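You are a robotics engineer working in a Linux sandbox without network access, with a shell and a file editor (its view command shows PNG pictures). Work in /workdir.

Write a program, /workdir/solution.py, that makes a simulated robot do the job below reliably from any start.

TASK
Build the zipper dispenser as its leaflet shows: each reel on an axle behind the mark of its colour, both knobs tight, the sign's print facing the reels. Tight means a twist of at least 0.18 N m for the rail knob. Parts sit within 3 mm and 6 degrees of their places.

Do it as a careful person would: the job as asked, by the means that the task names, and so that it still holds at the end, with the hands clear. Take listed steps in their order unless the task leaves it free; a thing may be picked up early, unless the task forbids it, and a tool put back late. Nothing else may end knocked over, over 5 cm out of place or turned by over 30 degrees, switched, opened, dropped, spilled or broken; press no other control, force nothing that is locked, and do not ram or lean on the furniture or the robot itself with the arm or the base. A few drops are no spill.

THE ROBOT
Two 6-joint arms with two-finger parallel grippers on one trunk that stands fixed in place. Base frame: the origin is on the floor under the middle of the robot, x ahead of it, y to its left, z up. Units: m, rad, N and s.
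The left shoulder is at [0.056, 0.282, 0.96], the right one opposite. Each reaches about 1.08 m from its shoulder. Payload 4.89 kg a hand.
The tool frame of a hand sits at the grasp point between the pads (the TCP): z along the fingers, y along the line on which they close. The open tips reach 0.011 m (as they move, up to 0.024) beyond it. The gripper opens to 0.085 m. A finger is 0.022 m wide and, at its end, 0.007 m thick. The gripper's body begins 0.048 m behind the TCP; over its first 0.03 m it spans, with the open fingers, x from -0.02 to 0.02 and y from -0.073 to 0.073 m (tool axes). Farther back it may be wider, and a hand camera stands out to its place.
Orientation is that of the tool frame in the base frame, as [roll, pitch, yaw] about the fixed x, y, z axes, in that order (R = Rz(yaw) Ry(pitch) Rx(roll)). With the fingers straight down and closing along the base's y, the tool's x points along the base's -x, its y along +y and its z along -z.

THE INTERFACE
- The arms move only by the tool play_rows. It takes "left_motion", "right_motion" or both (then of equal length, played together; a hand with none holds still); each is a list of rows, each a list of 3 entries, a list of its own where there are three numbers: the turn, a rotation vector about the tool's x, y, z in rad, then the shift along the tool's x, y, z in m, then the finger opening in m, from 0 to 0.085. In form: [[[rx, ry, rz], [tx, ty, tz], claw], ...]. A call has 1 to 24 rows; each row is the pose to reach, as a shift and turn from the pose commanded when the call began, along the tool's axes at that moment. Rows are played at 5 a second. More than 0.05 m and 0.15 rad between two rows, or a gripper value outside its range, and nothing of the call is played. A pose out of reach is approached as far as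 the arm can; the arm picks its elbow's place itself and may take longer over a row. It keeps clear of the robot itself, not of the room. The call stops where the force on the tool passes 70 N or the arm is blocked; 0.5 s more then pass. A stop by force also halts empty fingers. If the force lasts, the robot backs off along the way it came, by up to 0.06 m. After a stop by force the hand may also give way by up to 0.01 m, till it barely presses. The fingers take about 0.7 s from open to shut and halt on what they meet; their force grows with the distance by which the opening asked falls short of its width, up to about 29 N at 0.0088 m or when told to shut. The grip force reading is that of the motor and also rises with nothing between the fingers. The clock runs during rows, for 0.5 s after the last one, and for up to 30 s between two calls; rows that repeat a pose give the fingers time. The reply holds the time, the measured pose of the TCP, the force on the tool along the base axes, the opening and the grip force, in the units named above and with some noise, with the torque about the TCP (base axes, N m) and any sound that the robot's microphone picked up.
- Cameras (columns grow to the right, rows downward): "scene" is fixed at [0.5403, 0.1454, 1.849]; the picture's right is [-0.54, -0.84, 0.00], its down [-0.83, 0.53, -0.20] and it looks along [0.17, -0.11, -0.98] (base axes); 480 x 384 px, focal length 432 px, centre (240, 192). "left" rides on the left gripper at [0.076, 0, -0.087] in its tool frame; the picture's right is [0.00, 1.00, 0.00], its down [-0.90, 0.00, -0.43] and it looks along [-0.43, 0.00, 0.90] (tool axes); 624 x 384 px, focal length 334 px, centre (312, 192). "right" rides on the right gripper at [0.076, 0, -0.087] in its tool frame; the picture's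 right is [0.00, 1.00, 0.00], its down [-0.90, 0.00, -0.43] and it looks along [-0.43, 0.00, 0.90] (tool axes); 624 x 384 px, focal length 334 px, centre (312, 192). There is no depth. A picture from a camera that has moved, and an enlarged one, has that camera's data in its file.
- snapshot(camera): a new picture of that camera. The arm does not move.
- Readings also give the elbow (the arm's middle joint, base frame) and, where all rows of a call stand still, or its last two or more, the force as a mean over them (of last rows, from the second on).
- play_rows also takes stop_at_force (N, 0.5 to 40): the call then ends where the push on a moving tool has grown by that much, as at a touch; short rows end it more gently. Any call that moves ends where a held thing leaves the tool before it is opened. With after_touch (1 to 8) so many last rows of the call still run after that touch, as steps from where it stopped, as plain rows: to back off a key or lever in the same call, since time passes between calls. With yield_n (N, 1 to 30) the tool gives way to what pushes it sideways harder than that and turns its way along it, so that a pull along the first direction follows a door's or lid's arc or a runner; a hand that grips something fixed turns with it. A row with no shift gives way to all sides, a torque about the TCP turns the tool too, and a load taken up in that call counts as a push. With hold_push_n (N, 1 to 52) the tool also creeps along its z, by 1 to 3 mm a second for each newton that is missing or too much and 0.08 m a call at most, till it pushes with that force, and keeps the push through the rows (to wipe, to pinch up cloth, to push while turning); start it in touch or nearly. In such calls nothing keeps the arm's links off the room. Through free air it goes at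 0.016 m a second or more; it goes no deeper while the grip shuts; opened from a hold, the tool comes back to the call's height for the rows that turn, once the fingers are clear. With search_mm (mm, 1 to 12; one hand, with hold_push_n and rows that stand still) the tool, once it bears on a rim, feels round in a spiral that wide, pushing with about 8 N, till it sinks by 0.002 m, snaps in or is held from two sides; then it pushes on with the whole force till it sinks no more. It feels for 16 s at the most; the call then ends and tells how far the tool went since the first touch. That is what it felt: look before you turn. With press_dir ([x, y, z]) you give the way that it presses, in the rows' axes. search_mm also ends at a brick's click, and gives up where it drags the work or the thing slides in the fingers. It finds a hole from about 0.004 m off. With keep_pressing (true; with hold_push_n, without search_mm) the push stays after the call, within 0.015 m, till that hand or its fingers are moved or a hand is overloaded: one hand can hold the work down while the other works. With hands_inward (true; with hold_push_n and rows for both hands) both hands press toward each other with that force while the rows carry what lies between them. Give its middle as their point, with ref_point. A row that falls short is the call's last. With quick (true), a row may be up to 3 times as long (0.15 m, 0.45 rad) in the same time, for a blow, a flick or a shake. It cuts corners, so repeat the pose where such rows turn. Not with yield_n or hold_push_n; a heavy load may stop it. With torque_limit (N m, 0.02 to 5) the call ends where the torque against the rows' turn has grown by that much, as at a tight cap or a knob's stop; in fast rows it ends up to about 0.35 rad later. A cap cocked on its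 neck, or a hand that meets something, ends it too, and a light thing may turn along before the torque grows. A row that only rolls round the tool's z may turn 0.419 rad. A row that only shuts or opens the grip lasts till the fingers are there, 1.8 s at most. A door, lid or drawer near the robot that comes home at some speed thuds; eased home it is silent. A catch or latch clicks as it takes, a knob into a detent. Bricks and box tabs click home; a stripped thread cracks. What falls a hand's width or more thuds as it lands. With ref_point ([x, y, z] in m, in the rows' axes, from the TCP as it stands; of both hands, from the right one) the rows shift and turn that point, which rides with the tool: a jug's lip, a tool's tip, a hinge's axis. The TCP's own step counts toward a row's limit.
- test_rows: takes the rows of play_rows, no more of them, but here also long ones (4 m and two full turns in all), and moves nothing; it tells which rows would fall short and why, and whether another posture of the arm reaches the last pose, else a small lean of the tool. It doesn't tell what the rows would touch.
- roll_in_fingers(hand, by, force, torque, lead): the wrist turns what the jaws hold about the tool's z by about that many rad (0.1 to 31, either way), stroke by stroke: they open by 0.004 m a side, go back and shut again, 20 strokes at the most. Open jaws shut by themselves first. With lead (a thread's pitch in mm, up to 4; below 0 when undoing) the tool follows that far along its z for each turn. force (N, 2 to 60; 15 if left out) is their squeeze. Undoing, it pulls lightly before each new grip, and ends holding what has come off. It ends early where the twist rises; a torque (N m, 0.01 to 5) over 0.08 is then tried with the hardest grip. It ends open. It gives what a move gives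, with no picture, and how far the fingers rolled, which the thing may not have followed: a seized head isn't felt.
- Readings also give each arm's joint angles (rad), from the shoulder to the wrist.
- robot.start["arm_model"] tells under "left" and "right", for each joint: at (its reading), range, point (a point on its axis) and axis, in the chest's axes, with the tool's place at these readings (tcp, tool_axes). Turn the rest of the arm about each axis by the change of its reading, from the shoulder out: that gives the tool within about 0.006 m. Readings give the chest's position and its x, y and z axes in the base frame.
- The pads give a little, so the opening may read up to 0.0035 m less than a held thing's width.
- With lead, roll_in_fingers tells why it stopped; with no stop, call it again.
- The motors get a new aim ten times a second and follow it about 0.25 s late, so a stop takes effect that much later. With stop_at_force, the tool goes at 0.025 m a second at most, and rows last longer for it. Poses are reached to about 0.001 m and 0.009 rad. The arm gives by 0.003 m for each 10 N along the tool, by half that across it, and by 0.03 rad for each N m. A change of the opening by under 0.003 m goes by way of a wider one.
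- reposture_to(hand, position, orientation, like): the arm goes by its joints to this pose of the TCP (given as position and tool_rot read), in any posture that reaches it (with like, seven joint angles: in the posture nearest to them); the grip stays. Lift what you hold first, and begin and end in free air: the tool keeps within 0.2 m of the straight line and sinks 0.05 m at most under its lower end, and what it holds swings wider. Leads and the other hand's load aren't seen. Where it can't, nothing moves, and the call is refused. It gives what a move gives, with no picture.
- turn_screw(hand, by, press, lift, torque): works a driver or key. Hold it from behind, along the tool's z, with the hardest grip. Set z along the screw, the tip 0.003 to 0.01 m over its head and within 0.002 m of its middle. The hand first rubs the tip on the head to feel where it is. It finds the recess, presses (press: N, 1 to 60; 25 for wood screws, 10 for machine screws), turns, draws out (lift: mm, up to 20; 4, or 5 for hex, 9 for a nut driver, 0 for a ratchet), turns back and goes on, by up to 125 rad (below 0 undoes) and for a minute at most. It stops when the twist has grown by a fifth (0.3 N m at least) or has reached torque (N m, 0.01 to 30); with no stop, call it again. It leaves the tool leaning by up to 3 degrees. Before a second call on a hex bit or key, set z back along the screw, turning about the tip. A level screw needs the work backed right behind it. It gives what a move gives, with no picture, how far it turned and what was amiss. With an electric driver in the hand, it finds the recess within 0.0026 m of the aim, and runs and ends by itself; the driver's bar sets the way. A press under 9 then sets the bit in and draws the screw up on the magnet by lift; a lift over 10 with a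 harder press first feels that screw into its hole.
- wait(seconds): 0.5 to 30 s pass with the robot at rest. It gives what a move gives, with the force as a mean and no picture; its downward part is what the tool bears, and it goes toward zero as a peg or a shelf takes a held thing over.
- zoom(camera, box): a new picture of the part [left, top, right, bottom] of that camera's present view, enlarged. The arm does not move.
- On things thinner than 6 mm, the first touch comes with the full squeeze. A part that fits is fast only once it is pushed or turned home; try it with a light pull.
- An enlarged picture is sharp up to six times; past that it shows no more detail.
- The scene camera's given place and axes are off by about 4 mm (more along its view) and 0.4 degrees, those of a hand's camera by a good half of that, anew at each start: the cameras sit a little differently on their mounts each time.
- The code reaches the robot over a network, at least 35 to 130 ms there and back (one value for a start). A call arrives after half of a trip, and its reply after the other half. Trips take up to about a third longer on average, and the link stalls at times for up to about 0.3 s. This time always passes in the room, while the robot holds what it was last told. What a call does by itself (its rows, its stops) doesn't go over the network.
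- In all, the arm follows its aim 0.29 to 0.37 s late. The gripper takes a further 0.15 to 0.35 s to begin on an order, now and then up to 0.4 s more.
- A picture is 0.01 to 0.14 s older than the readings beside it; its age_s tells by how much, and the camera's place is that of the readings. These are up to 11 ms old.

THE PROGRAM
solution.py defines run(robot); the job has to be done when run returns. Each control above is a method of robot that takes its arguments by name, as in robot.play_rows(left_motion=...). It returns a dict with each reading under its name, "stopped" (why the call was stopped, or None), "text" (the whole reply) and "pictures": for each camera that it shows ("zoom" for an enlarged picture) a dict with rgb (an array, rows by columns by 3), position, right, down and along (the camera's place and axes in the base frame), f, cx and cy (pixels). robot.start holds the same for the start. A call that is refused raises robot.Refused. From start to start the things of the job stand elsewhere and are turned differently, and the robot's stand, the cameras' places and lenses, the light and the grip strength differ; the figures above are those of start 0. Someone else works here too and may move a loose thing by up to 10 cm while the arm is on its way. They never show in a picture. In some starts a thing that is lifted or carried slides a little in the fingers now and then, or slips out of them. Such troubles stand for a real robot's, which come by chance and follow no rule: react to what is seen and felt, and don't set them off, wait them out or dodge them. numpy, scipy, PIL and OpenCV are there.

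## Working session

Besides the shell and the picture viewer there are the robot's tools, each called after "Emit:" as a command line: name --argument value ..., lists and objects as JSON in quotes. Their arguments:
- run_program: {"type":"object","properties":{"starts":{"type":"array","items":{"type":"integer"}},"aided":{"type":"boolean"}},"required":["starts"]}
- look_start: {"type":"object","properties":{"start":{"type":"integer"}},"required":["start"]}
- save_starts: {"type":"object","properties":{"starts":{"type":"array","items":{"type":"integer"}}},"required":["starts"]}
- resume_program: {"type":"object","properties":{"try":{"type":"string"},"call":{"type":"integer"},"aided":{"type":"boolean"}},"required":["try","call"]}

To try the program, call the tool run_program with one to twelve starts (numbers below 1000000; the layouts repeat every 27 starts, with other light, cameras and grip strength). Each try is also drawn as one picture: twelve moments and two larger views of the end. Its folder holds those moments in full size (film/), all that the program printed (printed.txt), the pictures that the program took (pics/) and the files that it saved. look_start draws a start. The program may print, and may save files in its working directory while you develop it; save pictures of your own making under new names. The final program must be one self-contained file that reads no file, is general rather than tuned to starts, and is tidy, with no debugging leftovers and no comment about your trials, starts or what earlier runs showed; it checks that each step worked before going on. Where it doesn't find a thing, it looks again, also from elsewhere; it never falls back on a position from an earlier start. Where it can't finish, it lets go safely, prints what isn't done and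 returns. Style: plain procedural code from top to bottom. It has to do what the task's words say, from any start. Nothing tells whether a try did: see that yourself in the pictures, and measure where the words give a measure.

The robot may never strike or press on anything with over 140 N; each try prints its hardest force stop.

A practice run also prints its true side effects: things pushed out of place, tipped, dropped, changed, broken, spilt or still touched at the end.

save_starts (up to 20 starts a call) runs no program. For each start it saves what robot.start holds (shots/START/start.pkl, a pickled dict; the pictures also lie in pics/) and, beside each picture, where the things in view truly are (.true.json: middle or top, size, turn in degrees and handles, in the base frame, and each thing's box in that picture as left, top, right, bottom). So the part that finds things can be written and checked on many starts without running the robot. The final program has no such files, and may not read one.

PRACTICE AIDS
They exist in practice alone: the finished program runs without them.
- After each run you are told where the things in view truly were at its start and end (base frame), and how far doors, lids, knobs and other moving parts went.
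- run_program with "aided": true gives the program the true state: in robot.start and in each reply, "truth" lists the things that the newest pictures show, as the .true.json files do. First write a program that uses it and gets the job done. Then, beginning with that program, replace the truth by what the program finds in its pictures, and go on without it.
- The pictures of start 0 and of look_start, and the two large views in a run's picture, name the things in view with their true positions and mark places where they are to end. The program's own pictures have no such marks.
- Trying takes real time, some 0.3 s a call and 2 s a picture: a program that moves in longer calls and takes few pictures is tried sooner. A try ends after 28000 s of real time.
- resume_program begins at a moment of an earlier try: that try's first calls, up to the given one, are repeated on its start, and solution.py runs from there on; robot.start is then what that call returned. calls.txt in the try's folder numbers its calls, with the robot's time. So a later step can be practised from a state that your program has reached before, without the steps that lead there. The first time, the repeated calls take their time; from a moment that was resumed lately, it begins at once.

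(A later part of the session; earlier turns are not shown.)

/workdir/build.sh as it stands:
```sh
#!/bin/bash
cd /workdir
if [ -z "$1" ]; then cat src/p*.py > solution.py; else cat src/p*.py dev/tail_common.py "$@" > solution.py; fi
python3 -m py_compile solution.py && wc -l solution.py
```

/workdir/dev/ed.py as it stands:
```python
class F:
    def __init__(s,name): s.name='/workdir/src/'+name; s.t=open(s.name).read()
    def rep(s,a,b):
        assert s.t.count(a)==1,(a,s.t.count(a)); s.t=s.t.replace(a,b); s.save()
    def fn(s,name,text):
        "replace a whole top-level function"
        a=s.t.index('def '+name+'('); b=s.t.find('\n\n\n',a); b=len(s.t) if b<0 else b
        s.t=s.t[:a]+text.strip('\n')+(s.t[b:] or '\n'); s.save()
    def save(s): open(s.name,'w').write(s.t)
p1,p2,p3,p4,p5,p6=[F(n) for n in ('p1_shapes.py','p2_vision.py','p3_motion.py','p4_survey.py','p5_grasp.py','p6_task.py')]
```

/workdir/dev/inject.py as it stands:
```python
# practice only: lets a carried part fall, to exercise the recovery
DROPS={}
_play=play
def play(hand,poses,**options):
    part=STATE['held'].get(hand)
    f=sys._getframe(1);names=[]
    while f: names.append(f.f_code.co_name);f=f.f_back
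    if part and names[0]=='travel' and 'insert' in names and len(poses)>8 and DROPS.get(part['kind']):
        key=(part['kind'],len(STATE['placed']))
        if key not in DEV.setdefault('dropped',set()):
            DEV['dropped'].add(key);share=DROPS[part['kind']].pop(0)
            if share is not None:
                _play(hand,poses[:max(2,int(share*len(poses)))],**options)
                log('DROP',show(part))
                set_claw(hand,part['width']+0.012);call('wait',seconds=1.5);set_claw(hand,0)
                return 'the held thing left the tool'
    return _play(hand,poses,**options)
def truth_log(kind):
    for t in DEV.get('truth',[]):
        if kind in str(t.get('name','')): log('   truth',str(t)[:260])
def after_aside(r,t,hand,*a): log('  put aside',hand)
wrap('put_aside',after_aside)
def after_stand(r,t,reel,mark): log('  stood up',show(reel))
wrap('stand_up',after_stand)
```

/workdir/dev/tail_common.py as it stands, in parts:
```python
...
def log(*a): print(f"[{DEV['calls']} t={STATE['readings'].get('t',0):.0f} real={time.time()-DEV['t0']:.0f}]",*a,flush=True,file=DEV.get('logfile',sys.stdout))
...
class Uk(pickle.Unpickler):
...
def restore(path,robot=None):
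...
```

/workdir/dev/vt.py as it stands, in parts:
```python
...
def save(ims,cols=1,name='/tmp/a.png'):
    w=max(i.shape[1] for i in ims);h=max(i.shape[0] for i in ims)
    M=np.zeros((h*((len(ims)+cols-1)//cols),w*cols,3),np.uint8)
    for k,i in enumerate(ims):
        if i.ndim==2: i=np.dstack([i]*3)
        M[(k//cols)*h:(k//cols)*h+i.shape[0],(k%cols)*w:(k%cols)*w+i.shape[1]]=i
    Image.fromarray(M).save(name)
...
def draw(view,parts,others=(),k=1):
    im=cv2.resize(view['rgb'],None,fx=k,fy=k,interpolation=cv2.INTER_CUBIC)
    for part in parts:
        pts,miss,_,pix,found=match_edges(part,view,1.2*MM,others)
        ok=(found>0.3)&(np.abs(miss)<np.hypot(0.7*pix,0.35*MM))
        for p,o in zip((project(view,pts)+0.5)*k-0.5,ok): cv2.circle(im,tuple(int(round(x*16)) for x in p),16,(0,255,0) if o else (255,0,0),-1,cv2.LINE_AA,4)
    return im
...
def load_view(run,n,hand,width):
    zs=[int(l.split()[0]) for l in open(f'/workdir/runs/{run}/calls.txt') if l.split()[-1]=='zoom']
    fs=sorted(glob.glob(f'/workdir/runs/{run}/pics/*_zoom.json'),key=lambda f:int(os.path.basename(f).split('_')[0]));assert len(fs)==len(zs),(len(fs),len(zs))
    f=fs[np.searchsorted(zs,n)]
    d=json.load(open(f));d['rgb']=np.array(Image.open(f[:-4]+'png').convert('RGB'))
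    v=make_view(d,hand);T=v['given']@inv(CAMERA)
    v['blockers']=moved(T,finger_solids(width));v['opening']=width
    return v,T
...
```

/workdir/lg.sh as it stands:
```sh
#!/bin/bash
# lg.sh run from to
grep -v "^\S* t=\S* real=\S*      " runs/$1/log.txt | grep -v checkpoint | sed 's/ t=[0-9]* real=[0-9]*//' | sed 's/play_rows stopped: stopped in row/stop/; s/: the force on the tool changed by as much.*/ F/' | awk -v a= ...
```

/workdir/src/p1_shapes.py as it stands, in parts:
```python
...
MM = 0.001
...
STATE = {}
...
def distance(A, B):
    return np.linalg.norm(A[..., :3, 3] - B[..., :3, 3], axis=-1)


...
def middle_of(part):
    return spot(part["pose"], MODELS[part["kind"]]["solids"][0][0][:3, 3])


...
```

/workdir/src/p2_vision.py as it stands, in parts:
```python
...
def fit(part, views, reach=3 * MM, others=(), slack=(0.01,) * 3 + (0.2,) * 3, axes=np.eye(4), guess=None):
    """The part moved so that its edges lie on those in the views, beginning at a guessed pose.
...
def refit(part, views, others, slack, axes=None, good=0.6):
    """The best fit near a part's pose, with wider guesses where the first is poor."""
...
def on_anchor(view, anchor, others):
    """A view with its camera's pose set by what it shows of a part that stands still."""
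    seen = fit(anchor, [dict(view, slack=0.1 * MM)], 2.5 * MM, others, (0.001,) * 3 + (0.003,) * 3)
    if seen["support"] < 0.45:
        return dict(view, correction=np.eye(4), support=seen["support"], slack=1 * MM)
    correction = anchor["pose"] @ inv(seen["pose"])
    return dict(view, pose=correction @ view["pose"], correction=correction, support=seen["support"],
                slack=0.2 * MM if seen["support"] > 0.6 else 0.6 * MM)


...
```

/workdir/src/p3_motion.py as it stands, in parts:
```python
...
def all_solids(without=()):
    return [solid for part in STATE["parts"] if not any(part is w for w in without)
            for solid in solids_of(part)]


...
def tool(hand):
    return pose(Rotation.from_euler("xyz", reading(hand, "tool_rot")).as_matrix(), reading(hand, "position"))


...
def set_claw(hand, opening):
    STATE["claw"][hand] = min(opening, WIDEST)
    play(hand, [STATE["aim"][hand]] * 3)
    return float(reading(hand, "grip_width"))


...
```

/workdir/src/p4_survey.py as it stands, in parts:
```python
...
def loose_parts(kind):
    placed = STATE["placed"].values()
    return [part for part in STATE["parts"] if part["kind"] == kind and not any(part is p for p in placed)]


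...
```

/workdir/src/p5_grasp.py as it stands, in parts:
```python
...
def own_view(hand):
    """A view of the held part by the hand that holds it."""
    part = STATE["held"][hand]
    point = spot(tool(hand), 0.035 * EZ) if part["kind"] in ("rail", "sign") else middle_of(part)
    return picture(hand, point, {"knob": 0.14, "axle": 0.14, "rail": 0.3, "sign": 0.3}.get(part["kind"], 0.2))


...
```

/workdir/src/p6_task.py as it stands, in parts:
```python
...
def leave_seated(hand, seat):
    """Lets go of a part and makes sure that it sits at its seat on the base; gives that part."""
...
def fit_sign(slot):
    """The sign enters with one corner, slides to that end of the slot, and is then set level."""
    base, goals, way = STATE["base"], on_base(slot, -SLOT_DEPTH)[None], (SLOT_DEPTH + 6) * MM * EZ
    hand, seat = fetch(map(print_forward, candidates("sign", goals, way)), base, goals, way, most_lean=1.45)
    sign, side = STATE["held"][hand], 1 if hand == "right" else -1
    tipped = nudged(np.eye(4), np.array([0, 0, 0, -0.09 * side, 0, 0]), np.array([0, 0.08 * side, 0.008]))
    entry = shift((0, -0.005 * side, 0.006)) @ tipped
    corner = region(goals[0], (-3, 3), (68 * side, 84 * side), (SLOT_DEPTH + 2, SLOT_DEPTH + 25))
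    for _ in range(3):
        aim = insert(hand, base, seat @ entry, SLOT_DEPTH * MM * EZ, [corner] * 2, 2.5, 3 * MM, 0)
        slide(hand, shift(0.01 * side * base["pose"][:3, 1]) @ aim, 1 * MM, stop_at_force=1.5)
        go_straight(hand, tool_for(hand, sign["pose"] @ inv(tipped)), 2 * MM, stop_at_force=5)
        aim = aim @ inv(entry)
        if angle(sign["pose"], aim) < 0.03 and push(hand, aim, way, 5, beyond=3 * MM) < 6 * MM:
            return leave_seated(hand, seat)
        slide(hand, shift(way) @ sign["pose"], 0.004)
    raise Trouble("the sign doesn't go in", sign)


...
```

```bash
cd /workdir; for r in runs/02[0-7]_start*; do [ -f $r/log.txt ] && sed -n '/===== fit_sign/,$p' $r/log.txt | grep -a -B4 -A4 "let go" | grep -a "push left\|is_seated sign\|lean fit\|let go" | sed 's/ t=[0-9]* real=[0-9]*//' | cut -c1-95 | awk -v r=${r#runs/} '{print r, $0}'; done | grep -v "refit follow" | head -70
```

```text
020_start1 [741]   push left -1.4 [1.9 0.3 0.1] [ -70. -200.   30.]
020_start1 [743]   let go right
020_start1 [772]   push left -0.9 [-1.   0.6 -1.1] [ 0. 40.  0.]
020_start1 [775]   push left -0.9 [ 0.1 -0.9 -0.1] [ 10. -40.  10.]
020_start1 [777]   let go right
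020_start1 [779]  refit is_seated sign sup 0.84 moved [-0.  -1.6 -1. ] [ 0.2  0.  -0.2] l 0.78 [ 0.3 -0.7 
020_start1 [779]   lean fit sup 0.76 [-0.1 -1.1  3.1] [ 0.1  0.  -0.1]
020_start11 [728]   push left 0.5 [-0.3  0.4 -1.3] [-10.   0. -20.]
020_start11 [731]   push left -0.0 [ 1.7 -0.1  0.7] [110. -40.  10.]
020_start11 [733]   let go right
020_start11 [735]  refit is_seated sign sup 0.64 moved [ 0.2 -1.1 -0.1] [0.1 0.  0.1] l 0.70 [-0.7  0.4 -0.
020_start11 [735]   lean fit sup 0.66 [ 0.2 -1.   2.9] [0.  0.3 0.1]
020_start3 [918]   push left 0.2 [ 0.7 -0.2 -1. ] [ 10. -30.  40.]
020_start3 [921]   push left -1.0 [-0.8 -0.4  3.7] [ 60. 100.   0.]
020_start3 [923]   let go right
020_start3 [925]  refit is_seated sign sup 0.67 moved [-6.1  1.2 -1.5] [-0.3 -3.3  1.5] l 0.74 [-0.5  0.3 
020_start3 [925]   lean fit sup 0.89 [-3.9  0.8 -1. ] [-0.2 -3.5 -0.1]
020_start3 [977]   push left -0.5 [-0.1  0.5 -1.7] [-30.  10.   0.]
020_start3 [980]   push left -0.9 [ 0.5 -0.3  1.4] [210. -20.  10.]
020_start3 [982]   let go left
020_start3 [984]  refit is_seated sign sup 0.90 moved [ 0.9 -2.5 -0.6] [-0.4 -0.2  0.3] l 0.74 [-0.4  0.2 
020_start3 [984]   lean fit sup 0.90 [ 0.5 -1.3 -0.6] [-0.1 -0.   0.2]
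020_start8 [960]   push left 0.2 [ 0.6  0.6 -0.9] [10. 40. 20.]
020_start8 [963]   push left -0.3 [ 0.1 -1.1  0.5] [-70.  10. -10.]
020_start8 [965]   let go right
020_start8 [967]  refit is_seated sign sup 0.81 moved [ 0.7  0.1 -0.9] [-0.   0.  -0.1] l 0.57 [ 1.1  0.2 
020_start8 [967]   lean fit sup 0.81 [ 0.6 -0.  -0.7] [ 0.   0.1 -0.1]
022_start9 [1448]   push left -0.6 [-0.4 -0.1 -1.3] [  0. 140.   0.]
022_start9 [1451]   push left -1.5 [-1.3  0.1  1. ] [ 10.  40. -30.]
022_start9 [1453]   let go right
022_start9 [1455]  refit is_seated sign sup 0.73 moved [-0.2  0.9 -1.3] [ 0.  -0.1 -0.1] l 0.73 [ 1.5  0.8
022_start9 [1455]   lean fit sup 0.73 [-0.3  0.5 -1.2] [-0.1 -0.1 -0.1]
027_start10 [1510]   push left -0.0 [-0.8  0.6 -0.3] [-50.  30.  20.]
027_start10 [1513]   push left -0.8 [ 0.4 -1.5  2.4] [ 70.   0. -30.]
027_start10 [1515]   let go right
027_start10 [1517]  refit is_seated sign sup 0.81 moved [ 0.2 -1.3 -0.4] [-0.2  0.  -0. ] l 0.62 [ 0.9  0.6
027_start10 [1517]   lean fit sup 0.84 [ 0.5 -0.3 -0.4] [-0.3  0.  -0.1]
027_start12 [1503]   push left 0.6 [ 0.1 -0.2 -0.3] [ 0. 20. 10.]
027_start12 [1506]   push left -0.8 [ 1.1 -0.4  1.1] [-50.   0.  10.]
027_start12 [1508]   let go right
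027_start12 [1510]  refit is_seated sign sup 0.67 moved [ 0.2  0.9 -0.6] [-0.3 -0.3 -0.1] l 0.69 [ 0.5  1.3
027_start12 [1510]   lean fit sup 0.75 [-0.  -0.3 -0.5] [ 0.1 -0.3  0. ]
027_start13 [1270]   push left 0.2 [ 0.2  0.2 -0.2] [-10. -10.   0.]
027_start13 [1273]   push left 0.1 [0.1 0.9 0.9] [ 80.  40. -40.]
027_start13 [1275]   let go right
027_start13 [1277]  refit is_seated sign sup 0.67 moved [-4.2  0.3 -0.9] [ 0.  -2.3  0.7] l 0.67 [-0.1 -0.1
027_start13 [1277]   lean fit sup 0.75 [-2.8  0.1 -0.7] [ 0.1 -2.4 -0.2]
027_start13 [1329]   push left -0.3 [-0.1 -0.3 -0.3] [  0. -20.   0.]
027_start13 [1332]   push left -0.4 [-0.1  0.1  2.4] [-210.   30.   10.]
027_start13 [1334]   let go left
027_start13 [1336]  refit is_seated sign sup 0.83 moved [ 0.   1.1 -1.4] [ 0.  -0.1 -0.1] l 0.81 [-0.2  0.1
027_start13 [1336]   lean fit sup 0.76 [ 0.2  0.1 -1. ] [-0.1 -0.1  0. ]
027_start14 [952]   push left 0.2 [-0.1 -0.4 -0.9] [-40.  30.   0.]
027_start14 [955]   push left -0.7 [-1.3 -2.   4.5] [  70.  170. -200.]
027_start14 [957]   let go right
027_start14 [959]  refit is_seated sign sup 0.66 moved [ 1.8  1.2 -0.4] [0.9 3.2 1.3] l 0.71 [0.5 1.1 0.1] 
027_start14 [959]   lean fit sup 0.72 [ 4.   0.6 -1.1] [-0.   3.5 -0.4]
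027_start14 [1009]   push left -0.1 [ 0.   0.2 -0.7] [-10. -40.  10.]
027_start14 [1012]   push left -0.3 [-0.6  0.9  3.2] [-140.   20.   20.]
027_start14 [1014]   let go left
027_start14 [1016]  refit is_seated sign sup 0.65 moved [ 0.9 -8.6 -0.2] [ 0.1 -1.7  0.6] l 0.71 [0.6 0.4 0
027_start14 [1016]   lean fit sup 0.80 [-2.4  0.3 -0.6] [ 0.  -1.9 -0.1]
027_start14 [1067]   push left -0.0 [-0.2  0.6 -1.3] [  0.  20. -30.]
027_start14 [1070]   push left -0.7 [0.9 1.2 3.2] [-210.   20.  -60.]
027_start14 [1072]   let go left
027_start14 [1074]  refit is_seated sign sup 0.78 moved [-0.8 -1.2 -0.5] [ 0.  -0.9  0.1] l 0.78 [0.9 0.6 0
027_start14 [1074]   lean fit sup 0.79 [-1.7  1.  -0.6] [-0.  -0.9 -0.1]
```

```bash
cd /workdir; cat > /tmp/e.py <<'E'
exec(open('/workdir/dev/ed.py').read())
p6.rep('''< 6 * MM:
            return leave_seated(hand, seat)''','''< 6 * MM:
            # Fingers that are only just open keep the sign from toppling against the slot's wall.
            set_claw(hand, sign["width"] + 4 * MM)
            return leave_seated(hand, seat)''')
E
python3 /tmp/e.py; ./lg.sh 027_start10 640 960 150 | grep -v "plan_move\|wander\|refit\|check_grip\|picked\|let go" | head -40;  ./lg.sh 027_start12 930 1200 150 | grep -v "plan_move\|wander\|refit\|check_grip\|picked\|let go" | head -16; ./lg.sh 027_start10 1405 1440 150 | grep -v "plan_move\|wander\|check_grip\|picked\|let go" | head -20
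```

```text
[640]   pinch 45.0 49.3
[641]   pinch 67.61705489365005 68.2
[642] plan left cost 0.42 w 26  z pick [  -0.    -0.4 -100. ] z place [  -0.1   -0.  -100. ] tcp in part [47.5 -0.   0. ] to [815.3 158.3 820.4] skew 
[661]  fingers take_aim reel  n 284 sup 0.81 w 26.1 moved [ 0.3  0.9 -0.2] [ 0.9 -0.   0.1] off square 0.8 l 0.89 [ 0.3 -0.1 -0.3] r 0.76 [-0.3 -0.1  
[664]     stop 22 (left hand) F
[664]   push left -0.5 [ 0.8 -0.2  0.4] [  0. -30.  30.]
[668] ===== fit_reel ((-42, 28, 0),)
[677] inspect True reel [862.1 418.4 791.5] tilt 89.9 yaw -0.0 sup 0.84 cpu 1.0
[683] inspect True axle [652.5 318.4 766.7] tilt 89.9 yaw -0.0 sup 0.89 cpu 0.8
[683] plan left cost 1.38 w 12  z pick [  0.  -17.5 -98.5] z place [  0.   17.2 -98.5] tcp in part [ -0.  -18.8  32.3] to [862.1 418.4 791.5] skew 0
[700] TROUBLE the reel isn't where it was
[700] ===== clear_hands ()
[707]     stop 7 (left hand) F
[707]   push left 0.2 [-0.1  0.3  0.2] [-10.  30. -10.]
[709]   put aside left
[711] ===== clear_hands ()
[925] survey 67 cpu 94
[925] ===== fit_reel ((-42, 28, 0),)
[932] inspect True reel [862.1 418.2 791.1] tilt 89.8 yaw 0.0 sup 0.86 cpu 0.7
[932]   axle_in None
[938] inspect True axle [652.2 408.1 766.8] tilt 89.7 yaw -0.0 sup 0.86 cpu 0.8
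[938] plan left cost 1.39 w 12  z pick [ -0.2  16.8 -98.6] z place [ -0.   17.  -98.5] tcp in part [ -0.  -18.8  32.3] to [862.1 418.2 791.1] skew 0
[954] TROUBLE the reel isn't where it was
[954] ===== clear_hands ()
[933] inspect True reel [862.7 317.  791.3] tilt 90.0 yaw -0.1 sup 0.83 cpu 0.8
[939] inspect True axle [652.9 307.5 767. ] tilt 90.1 yaw -0.1 sup 0.89 cpu 0.8
[939] plan left cost 0.98 w 12  z pick [  0.   17.6 -98.4] z place [  0.   17.4 -98.5] tcp in part [ -0.  -18.8  32.3] to [862.7 317.  791.3] skew 0
[954] TROUBLE the reel isn't where it was
[954] ===== clear_hands ()
[971]     stop 6 (left hand) F
[971]   push left -0.0 [1.  0.  0.3] [-10. -20.  10.]
[973]   put aside left
[975] ===== clear_hands ()
[1410] inspect True reel [861.9 297.5 791.2] tilt 90.0 yaw -0.1 sup 0.86 cpu 0.8
[1410]   axle_in 0.004323209982681209
[1417]   pinch 45.0 49.0
[1418]   pinch 70.64641996536241 71.2
[1419] plan left cost 0.60 w 26  z pick [  -0.     0.1 -100. ] z place [ 25.8  -0.2 -96.6] tcp in part [51.5 -0.   0. ] to [814.2 -10.2 820.5] skew 0
[1423]  refit take_hold reel sup 0.91 moved [0.2 0.5 0. ] [-0.1  0.   0.1]
[1426] TROUBLE the fingers met something at the reel
[1426] ===== clear_hands ()
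[1434] inspect True reel [861.8 297.6 791.1] tilt 89.9 yaw -0.1 sup 0.87 cpu 0.8
[1434] ===== fit_reel ((-42, -84, 0),)
[1440] inspect True reel [862.  297.6 791.2] tilt 89.9 yaw -0.1 sup 0.87 cpu 0.8
[1440]   axle_in 0.0002494960457769535
```

```bash
cd /workdir; sed -n 690,701p runs/027_start10/calls.txt | tr '\n' ';'; ./lg.sh 027_start10 683 700 190; ./lg.sh 027_start10 938 954 190;  ./lg.sh 027_start12 939 954 190; cat > /tmp/t8.py <<'E'
exec(open('/workdir/dev/vt.py').read())
ims=[]
for run,ck,n in (('027_start10','700',700),('027_start10','954',954),('027_start12','954',954)):
    Uk.memo_.clear();restore(f'runs/{run}/ck_{ck}_clear_hands.pkl')
    zs=[int(l.split()[0]) for l in open(f'/workdir/runs/{run}/calls.txt') if l.split()[-1]=='zoom']
    zs=[z for z in zs if z<=n][-2:];print(zs)
    axle=STATE['held']['left'];reel=min(loose_parts('reel'),key=lambda r:distance(r['pose'],axle['pose']))
    for z,hand in zip(zs,('left','right')):
        v,T=load_view(run,z,hand,0.012 if hand=='left' else 0)
        ims.append(cv2.resize(draw(v,[reel],all_solids([reel])),None,fx=0.7,fy=0.7))
save(ims,2)
E
python3 /tmp/t8.py
```

```text
690 1448.2 s play_rows;691 1449.9 s play_rows;692 1452.5 s play_rows;693 1452.6 s zoom;694 1452.9 s test_rows;695 1458.1 s play_rows;696 1461.4 s play_rows;697 1461.5 s zoom;698 1462.7 s play_rows;699 1464.6 s play_rows;700 1464.7 s zoom;701 1465.5 s test_rows;[683] inspect True axle [652.5 318.4 766.7] tilt 89.9 yaw -0.0 sup 0.89 cpu 0.8
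[683]   plan_move cost 1.38 cpu 0
[683] plan left cost 1.38 w 12  z pick [  0.  -17.5 -98.5] z place [  0.   17.2 -98.5] tcp in part [ -0.  -18.8  32.3] to [862.1 418.4 791.5] skew 0
[688]  refit take_hold axle sup 0.81 moved [-0.5 -0.6  0. ] [-0.  0. -0.]
[691]  picked, width 11.700000000000001 force [-0.1  0.5  0.3]
[693]  fingers check_grip axle  n 49 sup 0.79 w 11.7 moved [-0.6  0.3  0.6] [ 0.   0.3 -0.1] off square 0.3 cpu 0
[697]  fingers check_grip axle  n 50 sup 0.80 w 11.7 moved [ 0.8 -0.3 -0.3] [ 0.  -0.1 -0.1] off square 0.1 cpu 0
[700]  refit follow reel sup 0.70 moved [ 0.2 -0.4 -0. ] [0.  0.  0.1]
[700] TROUBLE the reel isn't where it was
[700] ===== clear_hands ()
[938] inspect True axle [652.2 408.1 766.8] tilt 89.7 yaw -0.0 sup 0.86 cpu 0.8
[938]   plan_move cost 1.39 cpu 0
[938] plan left cost 1.39 w 12  z pick [ -0.2  16.8 -98.6] z place [ -0.   17.  -98.5] tcp in part [ -0.  -18.8  32.3] to [862.1 418.2 791.1] skew 0
[943]  refit take_hold axle sup 0.79 moved [ 0.6  0.9 -0.2] [ 0. -0.  0.]
[946]  picked, width 11.700000000000001 force [-1.8 -0.1 -0.4]
[948]  fingers check_grip axle  n 50 sup 0.78 w 11.7 moved [-0.6  0.   0.4] [ 0.   0.2 -0.1] off square 0.4 cpu 0
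[951]  fingers check_grip axle  n 49 sup 0.81 w 11.7 moved [-1.  -0.2 -0. ] [ 0.   0.2 -0.1] off square 0.4 cpu 0
[954]  refit follow reel sup 0.72 moved [ 0.1 -0.1 -0. ] [0. 0. 0.]
[954] TROUBLE the reel isn't where it was
[954] ===== clear_hands ()
[939] inspect True axle [652.9 307.5 767. ] tilt 90.1 yaw -0.1 sup 0.89 cpu 0.8
[939]   plan_move cost 0.98 cpu 0
[939] plan left cost 0.98 w 12  z pick [  0.   17.6 -98.4] z place [  0.   17.4 -98.5] tcp in part [ -0.  -18.8  32.3] to [862.7 317.  791.3] skew 0
[943]  refit take_hold axle sup 0.73 moved [ 0.1 -0.2  0.1] [-0.  -0.   0.1]
[946]  picked, width 11.700000000000001 force [-0.4  0.7  0.2]
[948]  fingers check_grip axle  n 52 sup 0.65 w 11.7 moved [ 0.3 -0.2  0.2] [ 0.   0.1 -0.1] off square 0.5 cpu 0
[951]  fingers check_grip axle  n 52 sup 0.82 w 11.7 moved [ 0.3 -0.1 -0.4] [ 0.  -0.2 -0.2] off square 0.3 cpu 0
[954]  refit follow reel sup 0.73 moved [-0.   0.2 -0. ] [0.  0.  0.1]
[954] TROUBLE the reel isn't where it was
[954] ===== clear_hands ()
[697, 700]
[951, 954]
[951, 954]
```

```bash
cd /workdir; cat > /tmp/t8.py <<'E'
exec(open('/workdir/dev/vt.py').read())
ims=[]
for run,ck,n in (('027_start10','700',700),('027_start10','954',954),('027_start12','954',954)):
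    Uk.memo_.clear();restore(f'runs/{run}/ck_{ck}_clear_hands.pkl')
    axle=STATE['held']['left'];reel=min(loose_parts('reel'),key=lambda r:distance(r['pose'],axle['pose']))
    v,T=load_view(run,n,'left',0.0117)
    others=all_solids([reel])
    seen = fit(reel, [dict(v, slack=0.1 * MM)], 2.5 * MM, others, (0.001,) * 3 + (0.003,) * 3)
    s2=refit(reel,[dict(v, slack=0.1 * MM)],others,(0.001,) * 3 + (0.003,) * 3)
    s3=refit(reel, [v], others, (0.003, 0.003, 1e-4, 1e-4, 1e-4, 0.015))
    for s in (seen,s2,s3): print(s['shown'],round(s['support'],2),(middle_of(s)-middle_of(reel))*1000)
    print(tool('left')[:3,3],tool('right')[:3,3])
    ims+=[draw(v,[seen],others),draw(v,[s2],others)]
save([cv2.resize(i,None,fx=0.8,fy=0.8) for i in ims],2)
E
python3 /tmp/t8.py
```

```text
37 0.3 [ 0.  -1.2  0. ]
37 0.54 [0.1 0.8 0.1]
37 0.7 [ 0.2 -0.4 -0. ]
[0.9 0.3 0.8] [ 0.4 -0.4  1.1]
37 0.32 [-0.1 -0.9 -0. ]
37 0.72 [ 0.1 -0.1 -0.1]
37 0.72 [ 0.1 -0.1 -0. ]
[0.9 0.3 0.8] [ 0.4 -0.4  1.1]
38 0.42 [-0.  -0.9 -0.1]
38 0.73 [ 0.1  0.2 -0.1]
38 0.73 [-0.   0.2 -0. ]
[0.9 0.2 0.8] [ 0.4 -0.4  1.1]
```

View /tmp/a.png

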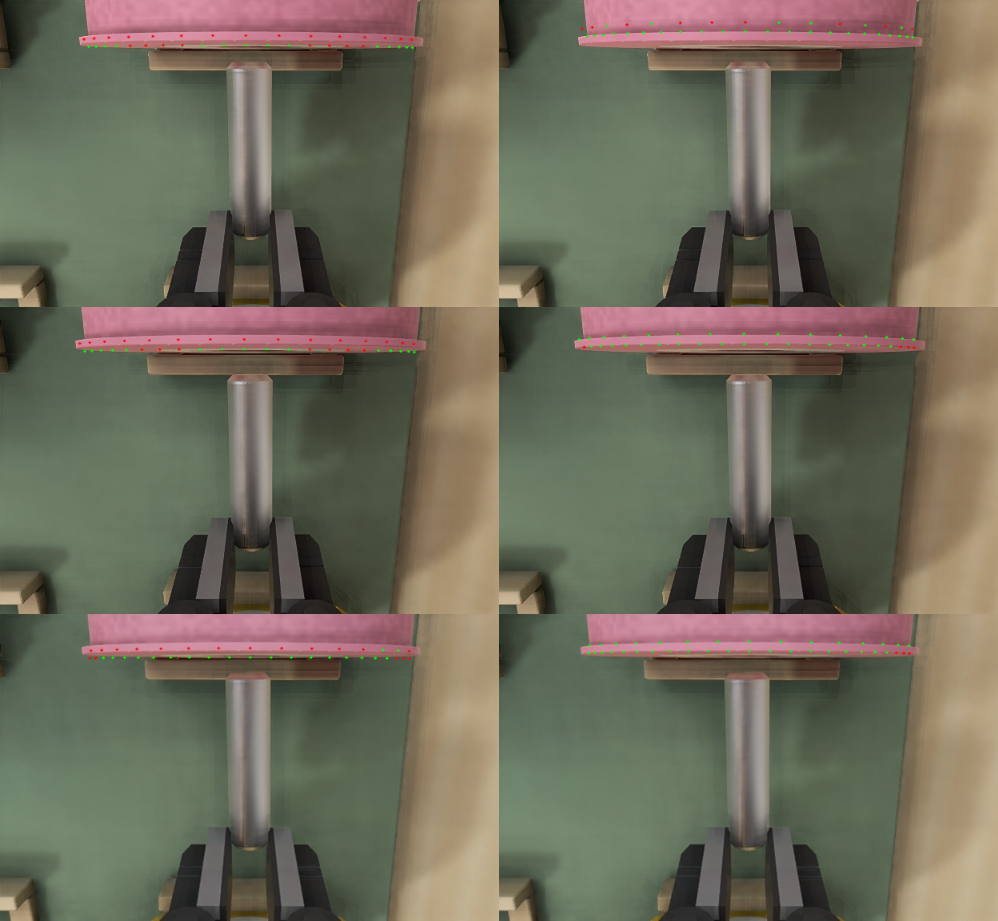

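```bash
cd /workdir; cat > /tmp/e.py <<'E'
exec(open('/workdir/dev/ed.py').read())
p5.rep('''"axle": 0.14, "rail"''','''"axle": 0.18, "rail"''')
p2.rep('''    seen = fit(anchor, [dict(view, slack=0.1 * MM)], 2.5 * MM, others, (0.001,) * 3 + (0.003,) * 3)''',
'''    seen = refit(anchor, [dict(view, slack=0.1 * MM)], others, (0.001,) * 3 + (0.003,) * 3, good=0.45)''')
E
python3 /tmp/e.py; grep -a "^\[142[3-6] " runs/027_start10/log.txt | cut -c1-200; sed -n 1422,1427p runs/027_start10/calls.txt
```

```text
[1423 t=2496 real=2859]  refit take_hold reel sup 0.91 moved [0.2 0.5 0. ] [-0.1  0.   0.1]
[1426 t=2503 real=2862] TROUBLE the fingers met something at the reel
[1426 t=2503 real=2862] ===== clear_hands ()
[1426 t=2503 real=2862] checkpoint clear_hands
1422 2496.3 s play_rows
1423 2496.4 s zoom
1424 2497.6 s play_rows
1425 2501.5 s play_rows
1426 2503.4 s play_rows
1427 2503.7 s test_rows
```

```bash
cd /workdir; cat > /tmp/t9.py <<'E'
exec(open('/workdir/dev/vt.py').read())
np.set_printoptions(precision=4,suppress=True)
restore('runs/027_start10/ck_1426_clear_hands.pkl');print(STATE['readings']['text'][:420]);print(STATE['aim']['left'],STATE['tried grasps'][-1])
print([k for k in STATE['readings']])
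E
python3 /tmp/t9.py; ls runs/027_start10 | grep -v "^v\|^o\|^ck"; grep -a -c "met something" runs/02*/log.txt | grep -v ":0"
```

```text
t: 2503.4
left_position: [0.8621, 0.2984, 0.9021]
left_tool_rot: [3.14, 0.001, -3.14]
left_ft_force: [-0.3, -0.2, 0.2]
left_moment: [-0.02, -0.03, 0.05]
left_grip_width: 0.039
left_finger_force: 0.1
left_joint angles: [-0.016, 0.852, 0.0, 0.967, 1.819, 1.573, -0.012]
left_elbow: [0.3809, 0.4182, 1.2399]
right_position: [0.3984, -0.4196, 1.1193]
right_tool_rot: [-3.141, 0.002, -3.14]
right_ft_force: [-0.3, 0.3, -0.6]

[[-1.     -0.0002  0.0001  0.862 ]
 [-0.0002  1.     -0.0008  0.2982]
 [-0.0001 -0.0008 -1.      0.9026]
 [ 0.      0.      0.      1.    ]] [[-1.      0.0019 -0.      0.8619]
 [ 0.0019  1.      0.0007  0.2975]
 [ 0.      0.0007 -1.      0.8427]
 [ 0.      0.      0.      1.    ]]
['stopped', 'text', 't', 'left_position', 'left_tool_rot', 'left_ft_force', 'left_moment', 'left_grip_width', 'left_finger_force', 'left_joint angles', 'left_elbow', 'right_position', 'right_tool_rot', 'right_ft_force', 'right_moment', 'right_grip_width', 'right_finger_force', 'right_joint angles', 'right_elbow', 'chest position', 'chest axes', 'truth', 'pictures', 'arm_model', 'every row is in reach', "left joints allow a turn about the tool's z of", '1.51 times; it has an f, cx and cy of its own', '1.52 times; it has an f, cx and cy of its own', '1.46 times; it has an f, cx and cy of its own', '1.50 times; it has an f, cx and cy of its own', '1.54 times; it has an f, cx and cy of its own', "right joints allow a turn about the tool's z of", 'left_mean force', 'right_mean force', 'taken', '3.10 times; it has an f, cx and cy of its own', '3.09 times; it has an f, cx and cy of its own', '2.11 times; it has an f, cx and cy of its own', '1.31 times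; it has an f, cx and cy of its own', '1.63 times; it has an f, cx and cy of its own', '3.07 times; it has an f, cx and cy of its own', '2.12 times; it has an f, cx and cy of its own', '1.25 times; it has an f, cx and cy of its own', '2.48 times; it has an f, cx and cy of its own', 'stopped in row 9 (right hand)', '1.94 times; it has an f, cx and cy of its own', '1.55 times; it has an f, cx and cy of its own', '2.16 times; it has an f, cx and cy of its own', '2.13 times; it has an f, cx and cy of its own', '1.27 times; it has an f, cx and cy of its own', '1.91 times; it has an f, cx and cy of its own', '1.29 times; it has an f, cx and cy of its own', '2.51 times; it has an f, cx and cy of its own', '1.95 times; it has an f, cx and cy of its own', '1.61 times; it has an f, cx and cy of its own', '2.52 times; it has an f, cx and cy of its own', '2.10 times; it has an f, cx and cy of its own', '1.24 times; it has an f, cx and cy of its own', 'stopped in row 12 (right hand)', '2.23 times; it has an f, cx and cy of its own', '2.22 times; it has an f, cx and cy of its own', '1.20 times; it has an f, cx and cy of its own', '2.54 times; it has an f, cx and cy of its own', '1.98 times; it has an f, cx and cy of its own', '3.05 times; it has an f, cx and cy of its own', '1.40 times; it has an f, cx and cy of its own', '1.97 times; it has an f, cx and cy of its own', '1.69 times; it has an f, cx and cy of its own', '1.09 times; it has an f, cx and cy of its own', '1.05 times; it has an f, cx and cy of its own', '2.60 times; it has an f, cx and cy of its own', 'stopped in row 22 (left hand)', '1.56 times; it has an f, cx and cy of its own', '2.47 times; it has an f, cx and cy of its own', '4.77 times; it has an f, cx and cy of its own', '2.00 times; it has an f, cx and cy of its own',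 '1.66 times; it has an f, cx and cy of its own', '2.61 times; it has an f, cx and cy of its own', 'stopped in row 11 (left hand)', 'the left tool went since the first touch', 'stopped in row 3 (left hand)', 'fingers rolled', 'strokes', '2.03 times; it has an f, cx and cy of its own', '4.97 times; it has an f, cx and cy of its own', '4.98 times; it has an f, cx and cy of its own', '1.76 times; it has an f, cx and cy of its own', 'stopped in row 10 (right hand)', 'the right tool went since the first touch', 'stopped in row 3 (right hand)', '1.96 times; it has an f, cx and cy of its own', '1.57 times; it has an f, cx and cy of its own', '2.29 times; it has an f, cx and cy of its own', '2.25 times; it has an f, cx and cy of its own', '3.36 times; it has an f, cx and cy of its own', '3.35 times; it has an f, cx and cy of its own', '2.27 times; it has an f, cx and cy of its own', '2.26 times; it has an f, cx and cy of its own', '1.37 times; it has an f, cx and cy of its own', '2.62 times; it has an f, cx and cy of its own', '1.71 times; it has an f, cx and cy of its own', '3.23 times; it has an f, cx and cy of its own', '3.25 times; it has an f, cx and cy of its own', '2.01 times; it has an f, cx and cy of its own', '1.53 times; it has an f, cx and cy of its own', 'stopped in row 7 (left hand)', '3.24 times; it has an f, cx and cy of its own', '3.22 times; it has an f, cx and cy of its own', '1.38 times; it has an f, cx and cy of its own', '2.02 times; it has an f, cx and cy of its own', '3.34 times; it has an f, cx and cy of its own', '3.39 times; it has an f, cx and cy of its own', '1.99 times; it has an f, cx and cy of its own', '1.36 times; it has an f, cx and cy of its own', 'stopped in row 2 (left hand)', '1.72 times; it has an f, cx and cy of its own', '3.26 times; it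 has an f, cx and cy of its own', 'stopped in row 10 (left hand)']
calls.txt
film
film.png
log.txt
map1165.png
map241.png
map925.png
pics
printed.txt
solution.py
runs/020_start10/log.txt:1
runs/027_start10/log.txt:1
```

```bash
cd /workdir; sed -i 's/def after_stand(r,t,reel,mark)/def after_stand(r,t,reel)/' dev/inject.py; cat > /tmp/run.py <<'E'
MOST_TRIES=3
_begin=begin
def begin(robot):
    _begin(robot)
    rng=np.random.default_rng(int(sum(robot.start['left_position']+robot.start['right_position'])*1e4))
    for kind in (rng.choice(['axle','reel']),rng.choice(['upright','knob','axle','reel'])):
        DROPS.setdefault(str(kind),[None]*{'upright':5,'knob':2}.get(kind,4))
        DROPS[kind][rng.integers(len(DROPS[kind]))]=float(rng.uniform(0.1,0.95))
    log('DROPS',DROPS)
E
./build.sh; python3 dev/lint.py; ./build.sh dev/tail_log.py dev/inject.py /tmp/run.py; rm -rf bak/src_0935; cp -r src bak/src_0935; df -h . | tail -1; du -sh runs
```

```text
2452 solution.py
never used {'_'}
long lines [1782, 1816]
2649 solution.py
/dev/vda        252G   13G   69G  16% /
8.5G	runs
```

```bash
cd /workdir && cat build.sh && cat /tmp/run.py && cat dev/inject.py && wc -l src/p*.py && tail -5 solution.py
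```

```text
#!/bin/bash
cd /workdir
if [ -z "$1" ]; then cat src/p*.py > solution.py; else cat src/p*.py dev/tail_common.py "$@" > solution.py; fi
python3 -m py_compile solution.py && wc -l solution.py
MOST_TRIES=3
_begin=begin
def begin(robot):
    _begin(robot)
    rng=np.random.default_rng(int(sum(robot.start['left_position']+robot.start['right_position'])*1e4))
    for kind in (rng.choice(['axle','reel']),rng.choice(['upright','knob','axle','reel'])):
        DROPS.setdefault(str(kind),[None]*{'upright':5,'knob':2}.get(kind,4))
        DROPS[kind][rng.integers(len(DROPS[kind]))]=float(rng.uniform(0.1,0.95))
    log('DROPS',DROPS)
# practice only: lets a carried part fall, to exercise the recovery
DROPS={}
_play=play
def play(hand,poses,**options):
    part=STATE['held'].get(hand)
    f=sys._getframe(1);names=[]
    while f: names.append(f.f_code.co_name);f=f.f_back
    if part and names[0]=='travel' and 'insert' in names and len(poses)>8 and DROPS.get(part['kind']):
        key=(part['kind'],len(STATE['placed']))
        if key not in DEV.setdefault('dropped',set()):
            DEV['dropped'].add(key);share=DROPS[part['kind']].pop(0)
            if share is not None:
                _play(hand,poses[:max(2,int(share*len(poses)))],**options)
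                log('DROP',show(part))
                set_claw(hand,part['width']+0.012);call('wait',seconds=1.5);set_claw(hand,0)
                return 'the held thing left the tool'
    return _play(hand,poses,**options)
def truth_log(kind):
    for t in DEV.get('truth',[]):
        if kind in str(t.get('name','')): log('   truth',str(t)[:260])
def after_aside(r,t,hand,*a): log('  put aside',hand)
wrap('put_aside',after_aside)
def after_stand(r,t,reel): log('  stood up',show(reel))
wrap('stand_up',after_stand)
   368 src/p1_shapes.py
   610 src/p2_vision.py
   390 src/p3_motion.py
   249 src/p4_survey.py
   508 src/p5_grasp.py
   327 src/p6_task.py
  2452 total
    rng=np.random.default_rng(int(sum(robot.start['left_position']+robot.start['right_position'])*1e4))
    for kind in (rng.choice(['axle','reel']),rng.choice(['upright','knob','axle','reel'])):
        DROPS.setdefault(str(kind),[None]*{'upright':5,'knob':2}.get(kind,4))
        DROPS[kind][rng.integers(len(DROPS[kind]))]=float(rng.uniform(0.1,0.95))
    log('DROPS',DROPS)
```

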